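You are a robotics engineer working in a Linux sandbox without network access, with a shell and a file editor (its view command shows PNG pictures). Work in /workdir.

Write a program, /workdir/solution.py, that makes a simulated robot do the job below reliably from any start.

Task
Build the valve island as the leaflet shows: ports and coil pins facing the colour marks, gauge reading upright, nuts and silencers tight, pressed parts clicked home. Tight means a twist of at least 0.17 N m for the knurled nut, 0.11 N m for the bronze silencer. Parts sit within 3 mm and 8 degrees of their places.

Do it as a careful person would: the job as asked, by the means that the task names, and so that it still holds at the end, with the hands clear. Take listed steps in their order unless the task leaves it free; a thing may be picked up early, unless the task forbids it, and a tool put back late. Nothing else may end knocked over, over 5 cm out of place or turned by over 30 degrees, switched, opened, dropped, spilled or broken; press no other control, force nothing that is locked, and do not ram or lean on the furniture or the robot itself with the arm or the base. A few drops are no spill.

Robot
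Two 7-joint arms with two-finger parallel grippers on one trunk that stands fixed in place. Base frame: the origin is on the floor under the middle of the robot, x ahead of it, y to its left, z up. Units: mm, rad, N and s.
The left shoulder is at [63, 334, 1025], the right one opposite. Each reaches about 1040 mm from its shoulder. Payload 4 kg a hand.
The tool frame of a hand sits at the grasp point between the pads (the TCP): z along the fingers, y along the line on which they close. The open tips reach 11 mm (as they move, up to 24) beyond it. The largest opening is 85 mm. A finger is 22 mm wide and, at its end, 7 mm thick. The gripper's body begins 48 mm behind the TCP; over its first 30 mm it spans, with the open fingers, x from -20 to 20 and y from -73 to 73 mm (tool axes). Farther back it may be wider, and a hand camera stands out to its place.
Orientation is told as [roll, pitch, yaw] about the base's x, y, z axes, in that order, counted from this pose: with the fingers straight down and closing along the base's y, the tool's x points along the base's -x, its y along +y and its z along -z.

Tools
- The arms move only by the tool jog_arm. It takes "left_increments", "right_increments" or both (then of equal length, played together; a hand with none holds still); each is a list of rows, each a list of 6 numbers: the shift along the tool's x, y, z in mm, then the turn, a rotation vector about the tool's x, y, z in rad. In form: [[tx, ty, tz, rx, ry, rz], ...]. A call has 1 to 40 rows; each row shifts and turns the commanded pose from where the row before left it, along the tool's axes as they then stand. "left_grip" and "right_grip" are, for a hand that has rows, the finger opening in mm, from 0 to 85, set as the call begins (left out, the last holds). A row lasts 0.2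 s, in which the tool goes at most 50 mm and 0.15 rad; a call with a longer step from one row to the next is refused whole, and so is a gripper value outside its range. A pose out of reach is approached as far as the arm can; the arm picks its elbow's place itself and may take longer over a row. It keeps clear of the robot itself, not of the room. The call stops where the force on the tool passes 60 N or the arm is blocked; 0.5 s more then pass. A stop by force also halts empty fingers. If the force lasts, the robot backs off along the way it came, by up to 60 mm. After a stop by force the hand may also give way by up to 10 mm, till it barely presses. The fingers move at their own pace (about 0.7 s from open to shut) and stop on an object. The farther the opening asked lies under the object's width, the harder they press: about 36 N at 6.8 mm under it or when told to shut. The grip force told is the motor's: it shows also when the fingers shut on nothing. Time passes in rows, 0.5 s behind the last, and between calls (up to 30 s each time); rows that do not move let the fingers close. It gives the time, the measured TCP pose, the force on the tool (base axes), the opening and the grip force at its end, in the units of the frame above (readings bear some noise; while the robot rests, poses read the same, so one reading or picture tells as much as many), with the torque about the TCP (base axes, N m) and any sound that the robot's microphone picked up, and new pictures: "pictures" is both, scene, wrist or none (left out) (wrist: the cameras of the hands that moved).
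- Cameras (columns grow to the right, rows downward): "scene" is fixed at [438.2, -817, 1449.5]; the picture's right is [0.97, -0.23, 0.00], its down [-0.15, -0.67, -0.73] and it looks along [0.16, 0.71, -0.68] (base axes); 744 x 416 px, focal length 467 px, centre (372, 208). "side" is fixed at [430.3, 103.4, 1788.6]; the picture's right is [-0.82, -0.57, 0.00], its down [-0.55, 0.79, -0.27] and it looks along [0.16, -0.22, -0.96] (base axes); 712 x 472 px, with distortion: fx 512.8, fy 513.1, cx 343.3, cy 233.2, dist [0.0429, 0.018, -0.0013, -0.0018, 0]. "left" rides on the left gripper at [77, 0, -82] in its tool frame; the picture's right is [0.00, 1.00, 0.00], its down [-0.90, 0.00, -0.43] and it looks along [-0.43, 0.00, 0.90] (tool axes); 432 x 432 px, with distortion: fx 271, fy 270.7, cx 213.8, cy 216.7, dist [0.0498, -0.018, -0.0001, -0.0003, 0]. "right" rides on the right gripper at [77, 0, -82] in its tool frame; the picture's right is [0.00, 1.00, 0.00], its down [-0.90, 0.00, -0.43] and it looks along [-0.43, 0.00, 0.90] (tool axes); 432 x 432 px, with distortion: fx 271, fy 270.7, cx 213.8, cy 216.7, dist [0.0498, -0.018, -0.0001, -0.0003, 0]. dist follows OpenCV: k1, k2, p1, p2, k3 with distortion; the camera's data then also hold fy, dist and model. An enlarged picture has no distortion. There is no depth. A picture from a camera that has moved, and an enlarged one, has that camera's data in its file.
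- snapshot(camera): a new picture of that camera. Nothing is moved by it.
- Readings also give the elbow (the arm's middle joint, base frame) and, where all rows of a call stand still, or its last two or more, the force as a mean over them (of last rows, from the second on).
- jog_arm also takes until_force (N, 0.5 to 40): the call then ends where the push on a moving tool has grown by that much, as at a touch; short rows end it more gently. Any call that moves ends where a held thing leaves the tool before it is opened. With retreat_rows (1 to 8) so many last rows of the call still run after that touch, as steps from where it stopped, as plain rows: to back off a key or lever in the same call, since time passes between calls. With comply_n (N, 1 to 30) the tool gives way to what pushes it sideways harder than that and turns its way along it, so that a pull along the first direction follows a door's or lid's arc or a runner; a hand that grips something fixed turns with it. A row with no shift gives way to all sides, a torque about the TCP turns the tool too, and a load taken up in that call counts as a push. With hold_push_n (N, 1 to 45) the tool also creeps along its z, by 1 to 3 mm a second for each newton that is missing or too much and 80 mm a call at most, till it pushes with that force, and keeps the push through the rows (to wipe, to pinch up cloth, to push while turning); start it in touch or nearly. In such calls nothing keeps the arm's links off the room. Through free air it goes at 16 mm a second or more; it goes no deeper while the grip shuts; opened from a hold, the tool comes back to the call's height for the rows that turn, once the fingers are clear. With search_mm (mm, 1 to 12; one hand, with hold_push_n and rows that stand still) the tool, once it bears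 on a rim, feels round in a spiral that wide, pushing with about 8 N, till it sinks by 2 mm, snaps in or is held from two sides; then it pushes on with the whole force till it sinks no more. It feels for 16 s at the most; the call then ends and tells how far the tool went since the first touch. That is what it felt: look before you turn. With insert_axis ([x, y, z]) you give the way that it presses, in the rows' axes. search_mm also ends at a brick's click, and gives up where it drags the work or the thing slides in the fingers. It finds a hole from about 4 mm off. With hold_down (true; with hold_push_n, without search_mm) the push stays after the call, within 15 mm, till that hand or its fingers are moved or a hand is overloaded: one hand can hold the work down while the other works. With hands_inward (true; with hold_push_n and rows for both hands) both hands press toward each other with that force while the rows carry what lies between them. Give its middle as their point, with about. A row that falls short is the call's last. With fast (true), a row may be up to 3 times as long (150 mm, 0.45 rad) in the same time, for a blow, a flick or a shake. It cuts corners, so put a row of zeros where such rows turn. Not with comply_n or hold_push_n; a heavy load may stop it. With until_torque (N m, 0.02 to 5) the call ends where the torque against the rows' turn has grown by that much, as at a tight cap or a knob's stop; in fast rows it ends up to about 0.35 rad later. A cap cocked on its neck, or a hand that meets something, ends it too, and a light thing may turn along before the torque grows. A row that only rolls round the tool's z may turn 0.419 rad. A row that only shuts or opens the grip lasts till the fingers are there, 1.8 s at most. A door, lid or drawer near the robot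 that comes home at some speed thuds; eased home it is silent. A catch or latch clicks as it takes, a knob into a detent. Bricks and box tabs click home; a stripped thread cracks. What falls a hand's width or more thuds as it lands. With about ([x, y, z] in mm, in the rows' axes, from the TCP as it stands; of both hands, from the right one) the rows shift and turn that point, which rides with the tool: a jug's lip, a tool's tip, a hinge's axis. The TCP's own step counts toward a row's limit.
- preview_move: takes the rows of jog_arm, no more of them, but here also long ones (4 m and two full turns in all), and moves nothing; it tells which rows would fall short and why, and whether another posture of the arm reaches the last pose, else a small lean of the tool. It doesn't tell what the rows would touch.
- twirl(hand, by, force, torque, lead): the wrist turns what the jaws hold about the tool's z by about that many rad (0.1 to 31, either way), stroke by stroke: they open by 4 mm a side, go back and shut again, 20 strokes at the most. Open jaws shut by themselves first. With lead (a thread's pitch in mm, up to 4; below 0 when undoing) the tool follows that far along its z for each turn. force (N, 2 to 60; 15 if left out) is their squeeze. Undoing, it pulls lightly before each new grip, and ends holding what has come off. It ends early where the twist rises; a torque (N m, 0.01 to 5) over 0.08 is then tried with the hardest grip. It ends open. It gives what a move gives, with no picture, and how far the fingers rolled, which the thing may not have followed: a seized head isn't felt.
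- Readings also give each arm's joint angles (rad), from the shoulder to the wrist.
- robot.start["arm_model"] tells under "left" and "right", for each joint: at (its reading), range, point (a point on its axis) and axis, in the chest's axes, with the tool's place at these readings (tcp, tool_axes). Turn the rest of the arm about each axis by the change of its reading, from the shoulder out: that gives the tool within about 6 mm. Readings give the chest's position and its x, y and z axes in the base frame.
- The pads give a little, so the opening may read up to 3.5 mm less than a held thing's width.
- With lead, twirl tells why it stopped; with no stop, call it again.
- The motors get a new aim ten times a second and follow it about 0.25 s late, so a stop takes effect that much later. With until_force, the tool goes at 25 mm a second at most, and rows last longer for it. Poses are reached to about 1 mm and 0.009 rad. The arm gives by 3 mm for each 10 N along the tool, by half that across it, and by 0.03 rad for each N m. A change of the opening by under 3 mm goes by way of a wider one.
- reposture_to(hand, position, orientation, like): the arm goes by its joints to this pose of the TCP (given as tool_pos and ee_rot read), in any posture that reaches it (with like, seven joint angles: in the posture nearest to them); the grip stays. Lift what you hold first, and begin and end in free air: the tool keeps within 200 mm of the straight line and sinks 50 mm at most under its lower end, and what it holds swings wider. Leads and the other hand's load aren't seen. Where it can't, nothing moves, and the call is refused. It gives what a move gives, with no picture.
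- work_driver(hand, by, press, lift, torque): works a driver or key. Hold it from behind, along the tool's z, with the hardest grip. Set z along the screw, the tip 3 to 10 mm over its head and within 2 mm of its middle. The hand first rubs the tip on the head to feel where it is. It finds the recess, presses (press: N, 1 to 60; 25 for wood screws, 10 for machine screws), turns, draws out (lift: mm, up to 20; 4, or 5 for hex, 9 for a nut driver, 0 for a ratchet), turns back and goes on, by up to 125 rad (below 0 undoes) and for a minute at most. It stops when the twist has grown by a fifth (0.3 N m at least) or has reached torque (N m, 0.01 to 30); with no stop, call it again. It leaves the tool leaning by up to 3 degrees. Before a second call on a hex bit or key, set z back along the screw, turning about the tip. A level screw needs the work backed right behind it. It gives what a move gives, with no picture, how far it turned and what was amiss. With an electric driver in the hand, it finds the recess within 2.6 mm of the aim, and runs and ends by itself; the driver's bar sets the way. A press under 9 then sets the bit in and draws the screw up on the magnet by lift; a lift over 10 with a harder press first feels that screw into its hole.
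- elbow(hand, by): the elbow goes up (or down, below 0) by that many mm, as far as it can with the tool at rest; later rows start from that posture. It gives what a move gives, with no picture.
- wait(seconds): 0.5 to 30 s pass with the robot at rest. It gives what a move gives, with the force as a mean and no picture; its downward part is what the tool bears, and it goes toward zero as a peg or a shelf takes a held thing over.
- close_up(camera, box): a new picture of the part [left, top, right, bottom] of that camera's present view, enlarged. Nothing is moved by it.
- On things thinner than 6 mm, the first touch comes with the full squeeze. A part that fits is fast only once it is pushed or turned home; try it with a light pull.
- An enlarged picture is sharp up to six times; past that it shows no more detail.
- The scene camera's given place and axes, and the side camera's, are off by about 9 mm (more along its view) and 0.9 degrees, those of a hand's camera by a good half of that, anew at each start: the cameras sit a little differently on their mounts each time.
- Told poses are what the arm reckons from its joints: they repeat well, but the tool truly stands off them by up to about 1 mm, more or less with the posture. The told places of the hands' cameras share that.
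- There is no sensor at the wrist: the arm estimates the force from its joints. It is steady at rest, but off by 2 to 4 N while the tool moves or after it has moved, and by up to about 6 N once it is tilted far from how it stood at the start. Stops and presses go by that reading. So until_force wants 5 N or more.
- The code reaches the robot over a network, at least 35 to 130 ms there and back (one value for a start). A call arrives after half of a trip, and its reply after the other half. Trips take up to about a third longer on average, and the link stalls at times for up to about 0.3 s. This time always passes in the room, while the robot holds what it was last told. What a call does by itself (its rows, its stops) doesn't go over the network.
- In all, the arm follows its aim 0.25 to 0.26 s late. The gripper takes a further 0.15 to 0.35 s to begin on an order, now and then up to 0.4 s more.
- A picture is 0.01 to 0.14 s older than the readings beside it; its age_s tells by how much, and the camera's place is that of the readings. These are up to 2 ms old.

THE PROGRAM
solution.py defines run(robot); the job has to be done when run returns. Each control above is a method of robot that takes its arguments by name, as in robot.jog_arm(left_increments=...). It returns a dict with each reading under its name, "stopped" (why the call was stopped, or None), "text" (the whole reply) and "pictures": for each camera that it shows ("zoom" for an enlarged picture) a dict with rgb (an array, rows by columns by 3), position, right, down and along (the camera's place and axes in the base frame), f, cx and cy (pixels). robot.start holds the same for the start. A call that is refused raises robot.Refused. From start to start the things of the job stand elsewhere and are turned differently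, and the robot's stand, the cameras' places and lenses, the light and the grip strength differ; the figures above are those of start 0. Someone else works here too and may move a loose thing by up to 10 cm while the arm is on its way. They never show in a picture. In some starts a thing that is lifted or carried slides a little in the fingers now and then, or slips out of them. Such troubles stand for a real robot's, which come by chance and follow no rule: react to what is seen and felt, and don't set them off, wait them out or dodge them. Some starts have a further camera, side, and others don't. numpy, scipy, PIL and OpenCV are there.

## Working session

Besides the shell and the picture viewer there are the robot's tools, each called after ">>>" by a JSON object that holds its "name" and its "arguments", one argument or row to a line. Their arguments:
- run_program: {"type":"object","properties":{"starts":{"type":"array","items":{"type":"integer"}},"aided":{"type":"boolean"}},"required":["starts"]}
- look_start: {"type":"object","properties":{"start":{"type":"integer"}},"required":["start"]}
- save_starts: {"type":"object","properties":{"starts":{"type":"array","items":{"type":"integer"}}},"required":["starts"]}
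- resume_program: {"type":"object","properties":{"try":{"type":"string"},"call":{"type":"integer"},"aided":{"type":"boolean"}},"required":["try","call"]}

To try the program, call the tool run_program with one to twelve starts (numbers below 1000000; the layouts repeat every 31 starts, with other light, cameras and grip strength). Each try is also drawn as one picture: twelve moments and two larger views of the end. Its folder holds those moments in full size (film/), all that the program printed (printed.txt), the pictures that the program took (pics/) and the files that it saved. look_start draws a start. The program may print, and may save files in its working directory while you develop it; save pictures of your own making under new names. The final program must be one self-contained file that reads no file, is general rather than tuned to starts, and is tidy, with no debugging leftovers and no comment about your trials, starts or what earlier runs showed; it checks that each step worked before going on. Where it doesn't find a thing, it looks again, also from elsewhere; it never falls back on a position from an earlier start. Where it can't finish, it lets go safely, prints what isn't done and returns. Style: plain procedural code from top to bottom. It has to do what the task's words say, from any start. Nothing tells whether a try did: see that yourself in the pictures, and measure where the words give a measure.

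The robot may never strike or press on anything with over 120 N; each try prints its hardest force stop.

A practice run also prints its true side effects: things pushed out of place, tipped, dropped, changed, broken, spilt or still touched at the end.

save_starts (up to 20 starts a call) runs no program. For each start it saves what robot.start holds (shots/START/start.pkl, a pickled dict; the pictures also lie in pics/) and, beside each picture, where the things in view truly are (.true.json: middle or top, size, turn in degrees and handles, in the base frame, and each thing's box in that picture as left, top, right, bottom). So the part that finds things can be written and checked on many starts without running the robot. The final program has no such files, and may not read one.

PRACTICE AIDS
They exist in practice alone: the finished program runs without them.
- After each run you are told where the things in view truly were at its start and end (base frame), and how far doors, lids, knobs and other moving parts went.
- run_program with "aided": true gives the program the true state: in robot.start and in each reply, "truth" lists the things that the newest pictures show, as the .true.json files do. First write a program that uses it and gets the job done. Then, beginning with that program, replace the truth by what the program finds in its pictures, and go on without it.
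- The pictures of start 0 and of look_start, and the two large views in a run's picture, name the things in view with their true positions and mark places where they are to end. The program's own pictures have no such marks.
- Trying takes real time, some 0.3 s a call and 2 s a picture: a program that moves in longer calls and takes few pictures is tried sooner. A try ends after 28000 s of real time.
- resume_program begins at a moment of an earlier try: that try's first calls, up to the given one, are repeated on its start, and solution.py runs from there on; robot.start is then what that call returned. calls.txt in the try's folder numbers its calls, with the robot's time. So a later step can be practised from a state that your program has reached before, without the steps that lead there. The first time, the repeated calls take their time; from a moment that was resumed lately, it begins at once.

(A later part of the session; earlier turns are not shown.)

View /workdir/pics/m.png

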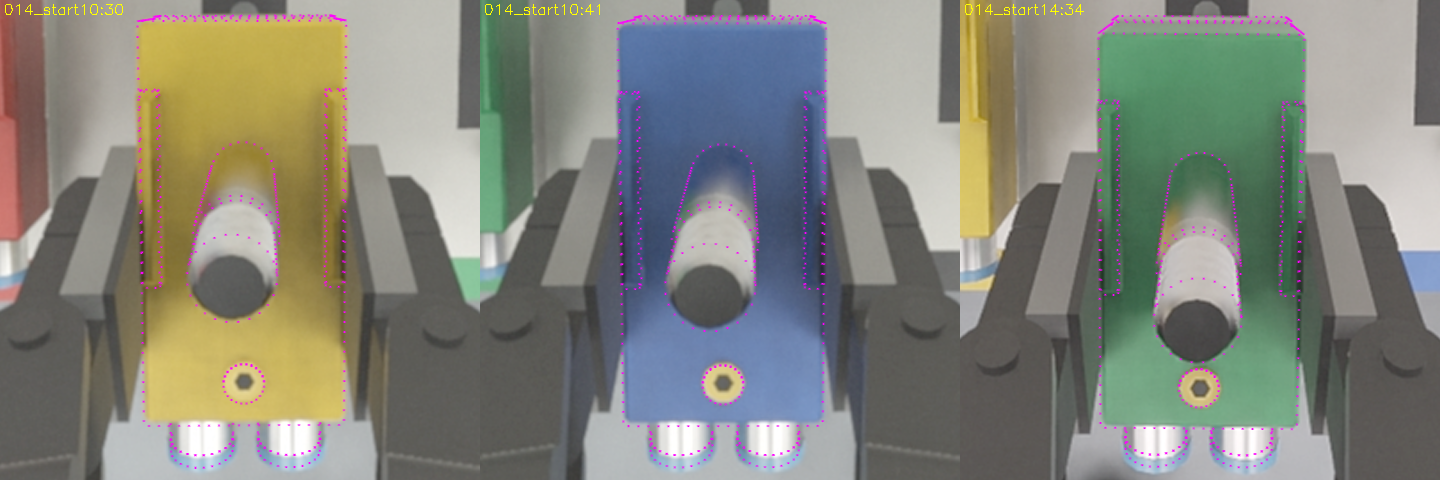

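>>> {"name": "run_program", "arguments": {
  "starts": [31,35,37,42,43,44,38,40,39,32]
}}

```text
start 31: the program ran to its end; ended at 826 s after 449 calls; force stops 0; side effects: none; picture: runs/016_start31/film.png
truly, at the start (base frame, mm): solenoid coil middle [629.0, -87.0, 755.0], turned 36.0 degrees; solenoid coil middle [588.0, 8.0, 755.0], turned -8.0 degrees; solenoid coil middle [705.0, -51.0, 755.0], turned 1.0 degrees; solenoid coil middle [608.0, -329.0, 755.0], turned 146.0 degrees; red valve middle [551.0, 256.0, 775.0], turned 1.0 degrees; knurled nut middle [599.0, 90.0, 747.0], turned -144.0 degrees; yellow valve middle [757.0, 208.0, 775.0], turned -78.0 degrees; knurled nut middle [827.0, -303.0, 747.0], turned 104.0 degrees; green valve middle [657.0, 256.0, 775.0], turned -27.0 degrees; knurled nut middle [577.0, -220.0, 747.0], turned -6.0 degrees; blue valve middle [864.0, 210.0, 775.0], turned -128.0 degrees; knurled nut middle [688.0, -126.0, 747.0], turned -78.0 degrees; blanking plate middle [573.0, -452.0, 748.0], turned 67.0 degrees; bronze silencer middle [664.0, -446.0, 762.0], turned 87.0 degrees; bronze silencer middle [526.0, -331.0, 762.0], turned 21.0 degrees; air coupling middle [572.0, -139.0, 766.0], turned -69.0 degrees
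truly, at the end (base frame, mm): solenoid coil middle [770.0, 28.0, 819.0], turned -90.0 degrees; solenoid coil middle [769.0, 82.0, 819.0], turned -91.0 degrees; solenoid coil middle [770.0, -80.0, 819.0], turned -89.0 degrees; solenoid coil middle [769.0, -26.0, 819.0], turned -91.0 degrees; red valve middle [764.0, 82.0, 811.0], turned -90.0 degrees; knurled nut middle [776.0, -80.0, 849.0], turned 53.0 degrees; yellow valve middle [764.0, 28.0, 811.0], turned -90.0 degrees; knurled nut middle [776.0, -26.0, 842.0], turned 81.0 degrees; green valve middle [764.0, -26.0, 811.0], turned -90.0 degrees; knurled nut middle [776.0, 82.0, 842.0], turned 45.0 degrees; blue valve middle [764.0, -80.0, 811.0], turned -89.0 degrees; knurled nut middle [776.0, 28.0, 842.0], turned -80.0 degrees; blanking plate middle [768.0, -134.0, 784.0], turned 90.0 degrees; bronze silencer middle [664.0, -446.0, 762.0], turned 87.0 degrees; bronze silencer middle [526.0, -331.0, 762.0], turned 21.0 degrees; air coupling middle [572.0, -139.0, 766.0], turned -69.0 degrees
Not done: the fingers could not get round a part to screw it down; a nut is not fitted; a silencer is not fitted; a silencer is not fitted; a gauge is not fitted; a coupling is not fitted.
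t 826 real 1890 cpu 130 ['8coilx2', '#260 stopped in row 9 (left hand): the held thing left ', '9nutx2']

start 35: the program ran to its end; ended at 819 s after 449 calls; force stops 0; side effects: vm nut3 on the floor; picture: runs/016_start35/film.png
truly, at the start (base frame, mm): solenoid coil middle [902.0, 262.0, 755.0], turned 163.0 degrees; solenoid coil middle [507.0, 272.0, 755.0], turned 100.0 degrees; solenoid coil middle [581.0, -261.0, 755.0], turned -106.0 degrees; solenoid coil middle [721.0, 222.0, 755.0], turned -140.0 degrees; red valve middle [555.0, 72.0, 775.0], turned 48.0 degrees; knurled nut middle [596.0, -85.0, 747.0], turned 9.0 degrees; yellow valve middle [566.0, 182.0, 775.0], turned 59.0 degrees; knurled nut middle [493.0, -332.0, 747.0], turned -75.0 degrees; green valve middle [609.0, 361.0, 775.0], turned 78.0 degrees; knurled nut middle [861.0, -426.0, 747.0], turned -63.0 degrees; blue valve middle [649.0, 63.0, 775.0], turned 3.0 degrees; knurled nut middle [737.0, -488.0, 747.0], turned -98.0 degrees; blanking plate middle [651.0, -454.0, 748.0], turned 172.0 degrees; bronze silencer middle [564.0, -394.0, 762.0], turned -65.0 degrees; bronze silencer middle [710.0, -239.0, 762.0], turned -110.0 degrees; air coupling middle [530.0, -92.0, 766.0], turned 17.0 degrees
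truly, at the end (base frame, mm): solenoid coil middle [720.0, -30.0, 819.0], turned -90.0 degrees; solenoid coil middle [719.0, 78.0, 819.0], turned -90.0 degrees; solenoid coil middle [719.0, 24.0, 819.0], turned -90.0 degrees; solenoid coil middle [719.0, 132.0, 819.0], turned -90.0 degrees; red valve middle [714.0, 132.0, 811.0], turned -90.0 degrees; knurled nut middle [726.0, 132.0, 842.0], turned 66.0 degrees; yellow valve middle [714.0, 78.0, 811.0], turned -90.0 degrees; knurled nut middle [726.0, 78.0, 842.0], turned -87.0 degrees; green valve middle [714.0, 24.0, 811.0], turned -90.0 degrees; knurled nut middle [726.0, 24.0, 842.0], turned -28.0 degrees; blue valve middle [714.0, -30.0, 811.0], turned -90.0 degrees; knurled nut middle [-264.0, -524.0, 7.0], turned -61.0 degrees; blanking plate middle [718.0, -84.0, 784.0], turned 90.0 degrees; bronze silencer middle [564.0, -394.0, 762.0], turned -65.0 degrees; bronze silencer middle [710.0, -239.0, 762.0], turned -110.0 degrees; air coupling middle [530.0, -92.0, 766.0], turned 17.0 degrees
Not done: no loose nut was found; a nut is not fitted; a silencer is not fitted; a silencer is not fitted; a gauge is not fitted; a coupling is not fitted.
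t 819 real 1838 cpu 146 ['8coilx3', '#357 stopped in row 11 (right hand): the held thing lef', '11nutx2']

start 37: the program ran to its end; ended at 997 s after 527 calls; force stops 0; side effects: none; picture: runs/016_start37/film.png
truly, at the start (base frame, mm): solenoid coil middle [626.0, -12.0, 755.0], turned -111.0 degrees; solenoid coil middle [509.0, 71.0, 755.0], turned 153.0 degrees; solenoid coil middle [544.0, -131.0, 755.0], turned -137.0 degrees; solenoid coil middle [645.0, -156.0, 755.0], turned 64.0 degrees; red valve middle [774.0, 243.0, 775.0], turned 145.0 degrees; knurled nut middle [574.0, 114.0, 747.0], turned -105.0 degrees; yellow valve middle [573.0, 414.0, 775.0], turned -170.0 degrees; knurled nut middle [577.0, -238.0, 747.0], turned 28.0 degrees; green valve middle [835.0, 400.0, 775.0], turned 69.0 degrees; knurled nut middle [786.0, -190.0, 747.0], turned -167.0 degrees; blue valve middle [627.0, 314.0, 775.0], turned 20.0 degrees; knurled nut middle [539.0, -288.0, 747.0], turned 157.0 degrees; blanking plate middle [555.0, -360.0, 748.0], turned -108.0 degrees; bronze silencer middle [628.0, -257.0, 762.0], turned -113.0 degrees; bronze silencer middle [644.0, -331.0, 762.0], turned 0.0 degrees; air coupling middle [643.0, 55.0, 766.0], turned 165.0 degrees
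truly, at the end (base frame, mm): solenoid coil middle [720.0, 132.0, 819.0], turned -90.0 degrees; solenoid coil middle [719.0, 78.0, 819.0], turned -90.0 degrees; solenoid coil middle [720.0, 25.0, 819.0], turned -90.0 degrees; solenoid coil middle [719.0, -30.0, 819.0], turned -91.0 degrees; red valve middle [714.0, 132.0, 811.0], turned -91.0 degrees; knurled nut middle [726.0, 132.0, 842.0], turned -68.0 degrees; yellow valve middle [714.0, 78.0, 811.0], turned -90.0 degrees; knurled nut middle [726.0, 78.0, 842.0], turned 59.0 degrees; green valve middle [714.0, 24.0, 811.0], turned -90.0 degrees; knurled nut middle [726.0, -30.0, 842.0], turned -122.0 degrees; blue valve middle [714.0, -30.0, 811.0], turned -89.0 degrees; knurled nut middle [726.0, 24.0, 842.0], turned 140.0 degrees; blanking plate middle [718.0, -84.0, 784.0], turned -90.0 degrees; bronze silencer middle [692.0, -138.0, 790.0], turned -83.0 degrees; bronze silencer middle [744.0, -138.0, 790.0], turned 0.0 degrees; air coupling middle [688.0, -196.0, 790.0], turned -165.0 degrees
The valve island is built.
t 997 real 2084 cpu 181 ['12nutx2', '15gaugex2', '16couplingx2']

start 42: the program ran to its end; ended at 1139 s after 551 calls; force stops 0; side effects: none; picture: runs/016_start42/film.png
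truly, at the start (base frame, mm): solenoid coil middle [583.0, 86.0, 755.0], turned 58.0 degrees; solenoid coil middle [608.0, 157.0, 755.0], turned -62.0 degrees; solenoid coil middle [462.0, 174.0, 755.0], turned 171.0 degrees; solenoid coil middle [668.0, 167.0, 755.0], turned 42.0 degrees; red valve middle [535.0, 270.0, 775.0], turned -104.0 degrees; knurled nut middle [557.0, -324.0, 747.0], turned 165.0 degrees; yellow valve middle [723.0, 308.0, 775.0], turned -127.0 degrees; knurled nut middle [570.0, -271.0, 747.0], turned -10.0 degrees; green valve middle [756.0, 230.0, 775.0], turned 89.0 degrees; knurled nut middle [698.0, -527.0, 747.0], turned -18.0 degrees; blue valve middle [501.0, 353.0, 775.0], turned 162.0 degrees; knurled nut middle [787.0, -502.0, 747.0], turned 116.0 degrees; blanking plate middle [481.0, -110.0, 748.0], turned -139.0 degrees; bronze silencer middle [455.0, -178.0, 762.0], turned 123.0 degrees; bronze silencer middle [454.0, -334.0, 762.0], turned 99.0 degrees; air coupling middle [694.0, -322.0, 766.0], turned 150.0 degrees
truly, at the end (base frame, mm): solenoid coil middle [670.0, -26.0, 819.0], turned -90.0 degrees; solenoid coil middle [670.0, 29.0, 819.0], turned -91.0 degrees; solenoid coil middle [669.0, 83.0, 819.0], turned -91.0 degrees; solenoid coil middle [670.0, -79.0, 820.0], turned -92.0 degrees; red valve middle [664.0, 82.0, 811.0], turned -90.0 degrees; knurled nut middle [676.0, -26.0, 842.0], turned 145.0 degrees; yellow valve middle [664.0, 28.0, 811.0], turned -90.0 degrees; knurled nut middle [676.0, 82.0, 842.0], turned -28.0 degrees; green valve middle [664.0, -26.0, 811.0], turned -90.0 degrees; knurled nut middle [676.0, 28.0, 842.0], turned 4.0 degrees; blue valve middle [664.0, -80.0, 812.0],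 turned -91.0 degrees; knurled nut middle [677.0, -80.0, 843.0], turned 155.0 degrees; blanking plate middle [668.0, -134.0, 784.0], turned 90.0 degrees; bronze silencer middle [694.0, -188.0, 790.0], turned 113.0 degrees; bronze silencer middle [642.0, -188.0, 790.0], turned 120.0 degrees; air coupling middle [694.0, -322.0, 766.0], turned 150.0 degrees
Not done: the gauge could not be fitted; a gauge is not fitted; a coupling is not fitted.
t 1139 real 2411 cpu 283 ['2green valvex2', '8coilx3']

start 43: the program ran to its end; ended at 1254 s after 720 calls; force stops 0; side effects: none; picture: runs/016_start43/film.png
truly, at the start (base frame, mm): solenoid coil middle [628.0, 386.0, 755.0], turned -38.0 degrees; solenoid coil middle [579.0, -133.0, 755.0], turned 97.0 degrees; solenoid coil middle [638.0, 36.0, 755.0], turned 86.0 degrees; solenoid coil middle [581.0, -13.0, 755.0], turned 5.0 degrees; red valve middle [575.0, 257.0, 775.0], turned -27.0 degrees; knurled nut middle [704.0, 105.0, 747.0], turned 116.0 degrees; yellow valve middle [894.0, 380.0, 775.0], turned -52.0 degrees; knurled nut middle [644.0, -49.0, 747.0], turned -58.0 degrees; green valve middle [751.0, 323.0, 775.0], turned -112.0 degrees; knurled nut middle [538.0, -78.0, 747.0], turned -146.0 degrees; blue valve middle [720.0, 245.0, 775.0], turned 101.0 degrees; knurled nut middle [631.0, -145.0, 747.0], turned -64.0 degrees; blanking plate middle [556.0, -294.0, 748.0], turned 135.0 degrees; bronze silencer middle [659.0, -97.0, 762.0], turned -47.0 degrees; bronze silencer middle [581.0, -226.0, 762.0], turned -55.0 degrees; air coupling middle [701.0, -195.0, 766.0], turned 63.0 degrees
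truly, at the end (base frame, mm): solenoid coil middle [769.0, 132.0, 819.0], turned -91.0 degrees; solenoid coil middle [769.0, 24.0, 819.0], turned -91.0 degrees; solenoid coil middle [769.0, -30.0, 819.0], turned -90.0 degrees; solenoid coil middle [770.0, 78.0, 819.0], turned -91.0 degrees; red valve middle [764.0, 132.0, 811.0], turned -90.0 degrees; knurled nut middle [776.0, -30.0, 842.0], turned 78.0 degrees; yellow valve middle [764.0, 78.0, 811.0], turned -91.0 degrees; knurled nut middle [776.0, 132.0, 842.0], turned -24.0 degrees; green valve middle [764.0, 24.0, 811.0], turned -90.0 degrees; knurled nut middle [776.0, 78.0, 842.0], turned -93.0 degrees; blue valve middle [764.0, -30.0, 811.0], turned -90.0 degrees; knurled nut middle [776.0, 24.0, 842.0], turned -98.0 degrees; blanking plate middle [768.0, -84.0, 784.0], turned 90.0 degrees; bronze silencer middle [794.0, -138.0, 790.0], turned -57.0 degrees; bronze silencer middle [742.0, -138.0, 790.0], turned -65.0 degrees; air coupling middle [738.0, -196.0, 790.0], turned 79.0 degrees
The valve island is built.
t 1254 real 2569 cpu 216 ['3blue valvex2', '7coilx2', '8coilx2', '16couplingx7']

start 44: the program ran to its end; ended at 1147 s after 586 calls; force stops 0; side effects: none; picture: runs/016_start44/film.png
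truly, at the start (base frame, mm): solenoid coil middle [655.0, 249.0, 755.0], turned 85.0 degrees; solenoid coil middle [575.0, -235.0, 755.0], turned -153.0 degrees; solenoid coil middle [637.0, 139.0, 755.0], turned -174.0 degrees; solenoid coil middle [585.0, -443.0, 755.0], turned -104.0 degrees; red valve middle [744.0, 167.0, 775.0], turned 92.0 degrees; knurled nut middle [555.0, -90.0, 747.0], turned 57.0 degrees; yellow valve middle [789.0, 260.0, 775.0], turned 138.0 degrees; knurled nut middle [534.0, -368.0, 747.0], turned -31.0 degrees; green valve middle [598.0, 381.0, 775.0], turned 22.0 degrees; knurled nut middle [599.0, -37.0, 747.0], turned -149.0 degrees; blue valve middle [521.0, 34.0, 775.0], turned -156.0 degrees; knurled nut middle [654.0, -81.0, 747.0], turned 60.0 degrees; blanking plate middle [894.0, -416.0, 748.0], turned -25.0 degrees; bronze silencer middle [789.0, -330.0, 762.0], turned -15.0 degrees; bronze silencer middle [534.0, -436.0, 762.0], turned -90.0 degrees; air coupling middle [654.0, -263.0, 766.0], turned 162.0 degrees
truly, at the end (base frame, mm): solenoid coil middle [719.0, -80.0, 819.0], turned -91.0 degrees; solenoid coil middle [719.0, -26.0, 819.0], turned -90.0 degrees; solenoid coil middle [719.0, 82.0, 819.0], turned -90.0 degrees; solenoid coil middle [719.0, 28.0, 819.0], turned -91.0 degrees; red valve middle [714.0, 82.0, 811.0], turned -90.0 degrees; knurled nut middle [726.0, 82.0, 842.0], turned 107.0 degrees; yellow valve middle [714.0, 28.0, 811.0], turned -90.0 degrees; knurled nut middle [726.0, -26.0, 842.0], turned -32.0 degrees; green valve middle [714.0, -26.0, 811.0], turned -90.0 degrees; knurled nut middle [726.0, 28.0, 842.0], turned -111.0 degrees; blue valve middle [714.0, -80.0, 811.0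], turned -90.0 degrees; knurled nut middle [726.0, -80.0, 842.0], turned 86.0 degrees; blanking plate middle [718.0, -134.0, 784.0], turned 90.0 degrees; bronze silencer middle [692.0, -188.0, 790.0], turned 15.0 degrees; bronze silencer middle [744.0, -188.0, 790.0], turned -69.0 degrees; air coupling middle [689.0, -246.0, 790.0], turned -166.0 degrees
The valve island is built.
t 1146 real 2479 cpu 251 ['0red valvex2', '1yellow valvex2', '8coilx2', '16couplingx3']

start 38: the program ran to its end; ended at 1410 s after 796 calls; force stops 0; side effects: none; picture: runs/016_start38/film.png
truly, at the start (base frame, mm): solenoid coil middle [505.0, -105.0, 755.0], turned 141.0 degrees; solenoid coil middle [605.0, 73.0, 755.0], turned -90.0 degrees; solenoid coil middle [513.0, -202.0, 755.0], turned -173.0 degrees; solenoid coil middle [572.0, 220.0, 755.0], turned 34.0 degrees; red valve middle [630.0, 338.0, 775.0], turned 26.0 degrees; knurled nut middle [535.0, 54.0, 747.0], turned -163.0 degrees; yellow valve middle [622.0, 154.0, 775.0], turned 72.0 degrees; knurled nut middle [613.0, -295.0, 747.0], turned 100.0 degrees; green valve middle [750.0, 260.0, 775.0], turned -16.0 degrees; knurled nut middle [631.0, -89.0, 747.0], turned 140.0 degrees; blue valve middle [589.0, 1.0, 775.0], turned -98.0 degrees; knurled nut middle [621.0, -192.0, 747.0], turned 98.0 degrees; blanking plate middle [537.0, -519.0, 748.0], turned 32.0 degrees; bronze silencer middle [593.0, -148.0, 762.0], turned -53.0 degrees; bronze silencer middle [749.0, -530.0, 762.0], turned -158.0 degrees; air coupling middle [910.0, -274.0, 766.0], turned -84.0 degrees
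truly, at the end (base frame, mm): solenoid coil middle [718.0, 82.0, 819.0], turned -90.0 degrees; solenoid coil middle [719.0, 28.0, 819.0], turned -90.0 degrees; solenoid coil middle [719.0, -26.0, 819.0], turned -91.0 degrees; solenoid coil middle [719.0, -80.0, 819.0], turned -91.0 degrees; red valve middle [714.0, 82.0, 811.0], turned -90.0 degrees; knurled nut middle [726.0, 82.0, 842.0], turned -109.0 degrees; yellow valve middle [714.0, 28.0, 811.0], turned -90.0 degrees; knurled nut middle [726.0, -80.0, 842.0], turned 89.0 degrees; green valve middle [714.0, -26.0, 811.0], turned -90.0 degrees; knurled nut middle [726.0, 28.0, 842.0], turned 166.0 degrees; blue valve middle [714.0, -80.0, 811.0], turned -90.0 degrees; knurled nut middle [726.0, -26.0, 842.0], turned 90.0 degrees; blanking plate middle [718.0, -134.0, 784.0], turned 90.0 degrees; bronze silencer middle [744.0, -188.0, 790.0], turned -63.0 degrees; bronze silencer middle [692.0, -188.0, 790.0], turned -88.0 degrees; air coupling middle [689.0, -245.0, 794.0], turned -57.0 degrees
Not done: the coupling could not be fitted; a coupling is not fitted.
t 1410 real 2771 cpu 279 []

start 40: the program ran to its end; ended at 992 s after 520 calls; force stops 0; side effects: none; picture: runs/016_start40/film.png
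truly, at the start (base frame, mm): solenoid coil middle [487.0, 54.0, 755.0], turned -73.0 degrees; solenoid coil middle [436.0, 307.0, 755.0], turned 13.0 degrees; solenoid coil middle [515.0, -128.0, 755.0], turned 73.0 degrees; solenoid coil middle [400.0, 95.0, 755.0], turned 71.0 degrees; red valve middle [708.0, 407.0, 775.0], turned 45.0 degrees; knurled nut middle [471.0, 230.0, 747.0], turned -174.0 degrees; yellow valve middle [674.0, 282.0, 775.0], turned 11.0 degrees; knurled nut middle [476.0, -336.0, 747.0], turned 122.0 degrees; green valve middle [543.0, 270.0, 775.0], turned -46.0 degrees; knurled nut middle [688.0, -178.0, 747.0], turned -171.0 degrees; blue valve middle [523.0, 161.0, 775.0], turned -20.0 degrees; knurled nut middle [486.0, 1.0, 747.0], turned 156.0 degrees; blanking plate middle [415.0, -79.0, 748.0], turned -108.0 degrees; bronze silencer middle [541.0, -432.0, 762.0], turned 32.0 degrees; bronze silencer middle [488.0, -81.0, 762.0], turned -13.0 degrees; air coupling middle [543.0, -194.0, 766.0], turned -141.0 degrees
truly, at the end (base frame, mm): solenoid coil middle [620.0, 132.0, 819.0], turned -91.0 degrees; solenoid coil middle [619.0, -30.0, 819.0], turned -90.0 degrees; solenoid coil middle [620.0, 24.0, 820.0], turned -92.0 degrees; solenoid coil middle [619.0, 78.0, 819.0], turned -91.0 degrees; red valve middle [614.0, 132.0, 811.0], turned -90.0 degrees; knurled nut middle [626.0, 78.0, 842.0], turned -165.0 degrees; yellow valve middle [614.0, 78.0, 811.0], turned -91.0 degrees; knurled nut middle [627.0, 24.0, 843.0], turned 114.0 degrees; green valve middle [615.0, 24.0, 812.0], turned -91.0 degrees; knurled nut middle [626.0, -30.0, 842.0], turned 149.0 degrees; blue valve middle [614.0, -30.0, 811.0], turned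 -89.0 degrees; knurled nut middle [626.0, 132.0, 842.0], turned -174.0 degrees; blanking plate middle [618.0, -84.0, 784.0], turned 90.0 degrees; bronze silencer middle [644.0, -138.0, 790.0], turned 72.0 degrees; bronze silencer middle [592.0, -138.0, 790.0], turned -3.0 degrees; air coupling middle [588.0, -195.0, 790.0], turned -101.0 degrees
Not done: a green valve was not seen to sit right.
t 992 real 2189 cpu 180 []

start 39: the program ran to its end; ended at 996 s after 514 calls; force stops 0; side effects: none; picture: runs/016_start39/film.png
truly, at the start (base frame, mm): solenoid coil middle [510.0, 254.0, 755.0], turned 151.0 degrees; solenoid coil middle [656.0, 341.0, 755.0], turned -95.0 degrees; solenoid coil middle [599.0, -70.0, 755.0], turned -129.0 degrees; solenoid coil middle [578.0, -128.0, 755.0], turned -14.0 degrees; red valve middle [617.0, -9.0, 775.0], turned 108.0 degrees; knurled nut middle [572.0, -349.0, 747.0], turned 91.0 degrees; yellow valve middle [657.0, 229.0, 775.0], turned -1.0 degrees; knurled nut middle [505.0, -329.0, 747.0], turned 119.0 degrees; green valve middle [787.0, 180.0, 775.0], turned 163.0 degrees; knurled nut middle [672.0, -562.0, 747.0], turned 163.0 degrees; blue valve middle [557.0, 69.0, 775.0], turned 36.0 degrees; knurled nut middle [625.0, -149.0, 747.0], turned 87.0 degrees; blanking plate middle [792.0, -559.0, 748.0], turned -148.0 degrees; bronze silencer middle [847.0, -473.0, 762.0], turned 153.0 degrees; bronze silencer middle [740.0, -299.0, 751.0], turned 14.0 degrees; air coupling middle [608.0, -200.0, 751.0], turned -100.0 degrees
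truly, at the end (base frame, mm): solenoid coil middle [720.0, -80.0, 819.0], turned -90.0 degrees; solenoid coil middle [719.0, 28.0, 819.0], turned -91.0 degrees; solenoid coil middle [720.0, 82.0, 819.0], turned -90.0 degrees; solenoid coil middle [719.0, -26.0, 819.0], turned -90.0 degrees; red valve middle [714.0, 82.0, 811.0], turned -90.0 degrees; knurled nut middle [726.0, -80.0, 842.0], turned 75.0 degrees; yellow valve middle [714.0, 28.0, 811.0], turned -90.0 degrees; knurled nut middle [726.0, 28.0, 842.0], turned 101.0 degrees; green valve middle [714.0, -26.0, 811.0], turned -90.0 degrees; knurled nut middle [726.0, -26.0, 842.0], turned -161.0 degrees; blue valve middle [714.0, -80.0, 811.0], turned -90.0 degrees; knurled nut middle [726.0, 82.0, 842.0], turned 111.0 degrees; blanking plate middle [718.0, -134.0, 784.0], turned -90.0 degrees; bronze silencer middle [744.0, -188.0, 790.0], turned -135.0 degrees; bronze silencer middle [740.0, -299.0, 751.0], turned 14.0 degrees; air coupling middle [608.0, -200.0, 751.0], turned -100.0 degrees
Not done: the silencer could not be fitted; a silencer is not fitted; a gauge is not fitted; a coupling is not fitted.
t 996 real 2118 cpu 227 []

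start 32: the program ran to its end; ended at 1022 s after 559 calls; force stops 0; side effects: none; picture: runs/016_start32/film.png
truly, at the start (base frame, mm): solenoid coil middle [612.0, 37.0, 755.0], turned -98.0 degrees; solenoid coil middle [659.0, -50.0, 755.0], turned -115.0 degrees; solenoid coil middle [645.0, -239.0, 755.0], turned 14.0 degrees; solenoid coil middle [634.0, 170.0, 755.0], turned 115.0 degrees; red valve middle [654.0, 239.0, 775.0], turned -42.0 degrees; knurled nut middle [683.0, -152.0, 747.0], turned 47.0 degrees; yellow valve middle [835.0, 236.0, 775.0], turned -69.0 degrees; knurled nut middle [558.0, -21.0, 747.0], turned -153.0 degrees; green valve middle [759.0, 365.0, 775.0], turned 33.0 degrees; knurled nut middle [681.0, 64.0, 747.0], turned -117.0 degrees; blue valve middle [539.0, 131.0, 775.0], turned 18.0 degrees; knurled nut middle [572.0, -266.0, 747.0], turned 166.0 degrees; blanking plate middle [616.0, -123.0, 748.0], turned -150.0 degrees; bronze silencer middle [654.0, -307.0, 762.0], turned 94.0 degrees; bronze silencer middle [622.0, -433.0, 762.0], turned -142.0 degrees; air coupling middle [733.0, -300.0, 766.0], turned -55.0 degrees
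truly, at the end (base frame, mm): solenoid coil middle [770.0, 28.0, 819.0], turned -91.0 degrees; solenoid coil middle [770.0, 82.0, 819.0], turned -91.0 degrees; solenoid coil middle [769.0, -26.0, 819.0], turned -90.0 degrees; solenoid coil middle [769.0, -80.0, 819.0], turned -91.0 degrees; red valve middle [764.0, 82.0, 811.0], turned -90.0 degrees; knurled nut middle [776.0, -26.0, 842.0], turned 13.0 degrees; yellow valve middle [764.0, 28.0, 811.0], turned -90.0 degrees; knurled nut middle [776.0, 82.0, 842.0], turned -102.0 degrees; green valve middle [764.0, -26.0, 811.0], turned -90.0 degrees; knurled nut middle [776.0, 28.0, 842.0], turned -91.0 degrees; blue valve middle [764.0, -80.0, 811.0], turned -90.0 degrees; knurled nut middle [776.0, -80.0, 842.0], turned 84.0 degrees; blanking plate middle [768.0, -134.0, 784.0], turned 90.0 degrees; bronze silencer middle [794.0, -188.0, 790.0], turned 94.0 degrees; bronze silencer middle [742.0, -188.0, 790.0], turned -122.0 degrees; air coupling middle [739.0, -246.0, 790.0], turned -103.0 degrees
The valve island is built.
t 1022 real 2238 cpu 162 ['8coilx2', '16couplingx2']
```

```bash
cd /workdir && ls runs | tail -20 && wc -l src/*.py && cat dev/s2.sh dev/st.sh dev/lg.sh
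```

```text
013_start5
013_start8
013_start9
014_start10
014_start14
014_start15
014_start2
014_start3
014_start7
015_start14
016_start31
016_start32
016_start35
016_start37
016_start38
016_start39
016_start40
016_start42
016_start43
016_start44
   20 src/00_head.py
  102 src/10_geometry.py
  130 src/20_models.py
  144 src/30_arms.py
   63 src/40_pictures.py
   72 src/42_edges.py
   70 src/45_manifold.py
  267 src/50_finding.py
  334 src/60_planning.py
  138 src/70_looking.py
  343 src/80_handling.py
  146 src/90_job.py
 1829 total
#!/bin/bash
r=$1; shift
for s in "$@"; do dev/st.sh $r $s 150 | grep -vE "^ ?#[0-9]+ [a-z]"| sed -E 's/#[0-9]+:pic/p/g; s/>> //'; done
#!/bin/bash
# st.sh run step [width]: notes and stops of one step
awk -v s="$2" '/^== STEP/{p=($3==s)} p' runs/$1/log.txt | grep -E "^(>>|==)|STOP|close_up" | grep -vE "^>> (above|manifold)" | sed -E 's/ q \[[^]]*\]//; s/\{[^}]*\}//; s/ el [0-9]+//; s/\[.stopped in row ([0-9]+) \([a-z ]*\): (.{22}).*/r\1 \2/; s/ close_up//' | tr -s ' ' | awk '/ pic[0-9]+$/{printf "%s:%s ",$1,$NF;next}{print}' | cut -c1-${3:-150}
#!/bin/bash
# lg.sh run from to
awk -v a=$2 -v b=$3 '/^  #/{n=substr($1,2)+0} n>=a&&n<=b' runs/$1/log.txt | sed -E 's/ q \[[^]]*\]//; s/[{}]//g; s/'"'"'//g; s/, /,/g' | tr -s ' ' | cut -c1-${4:-230}
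```

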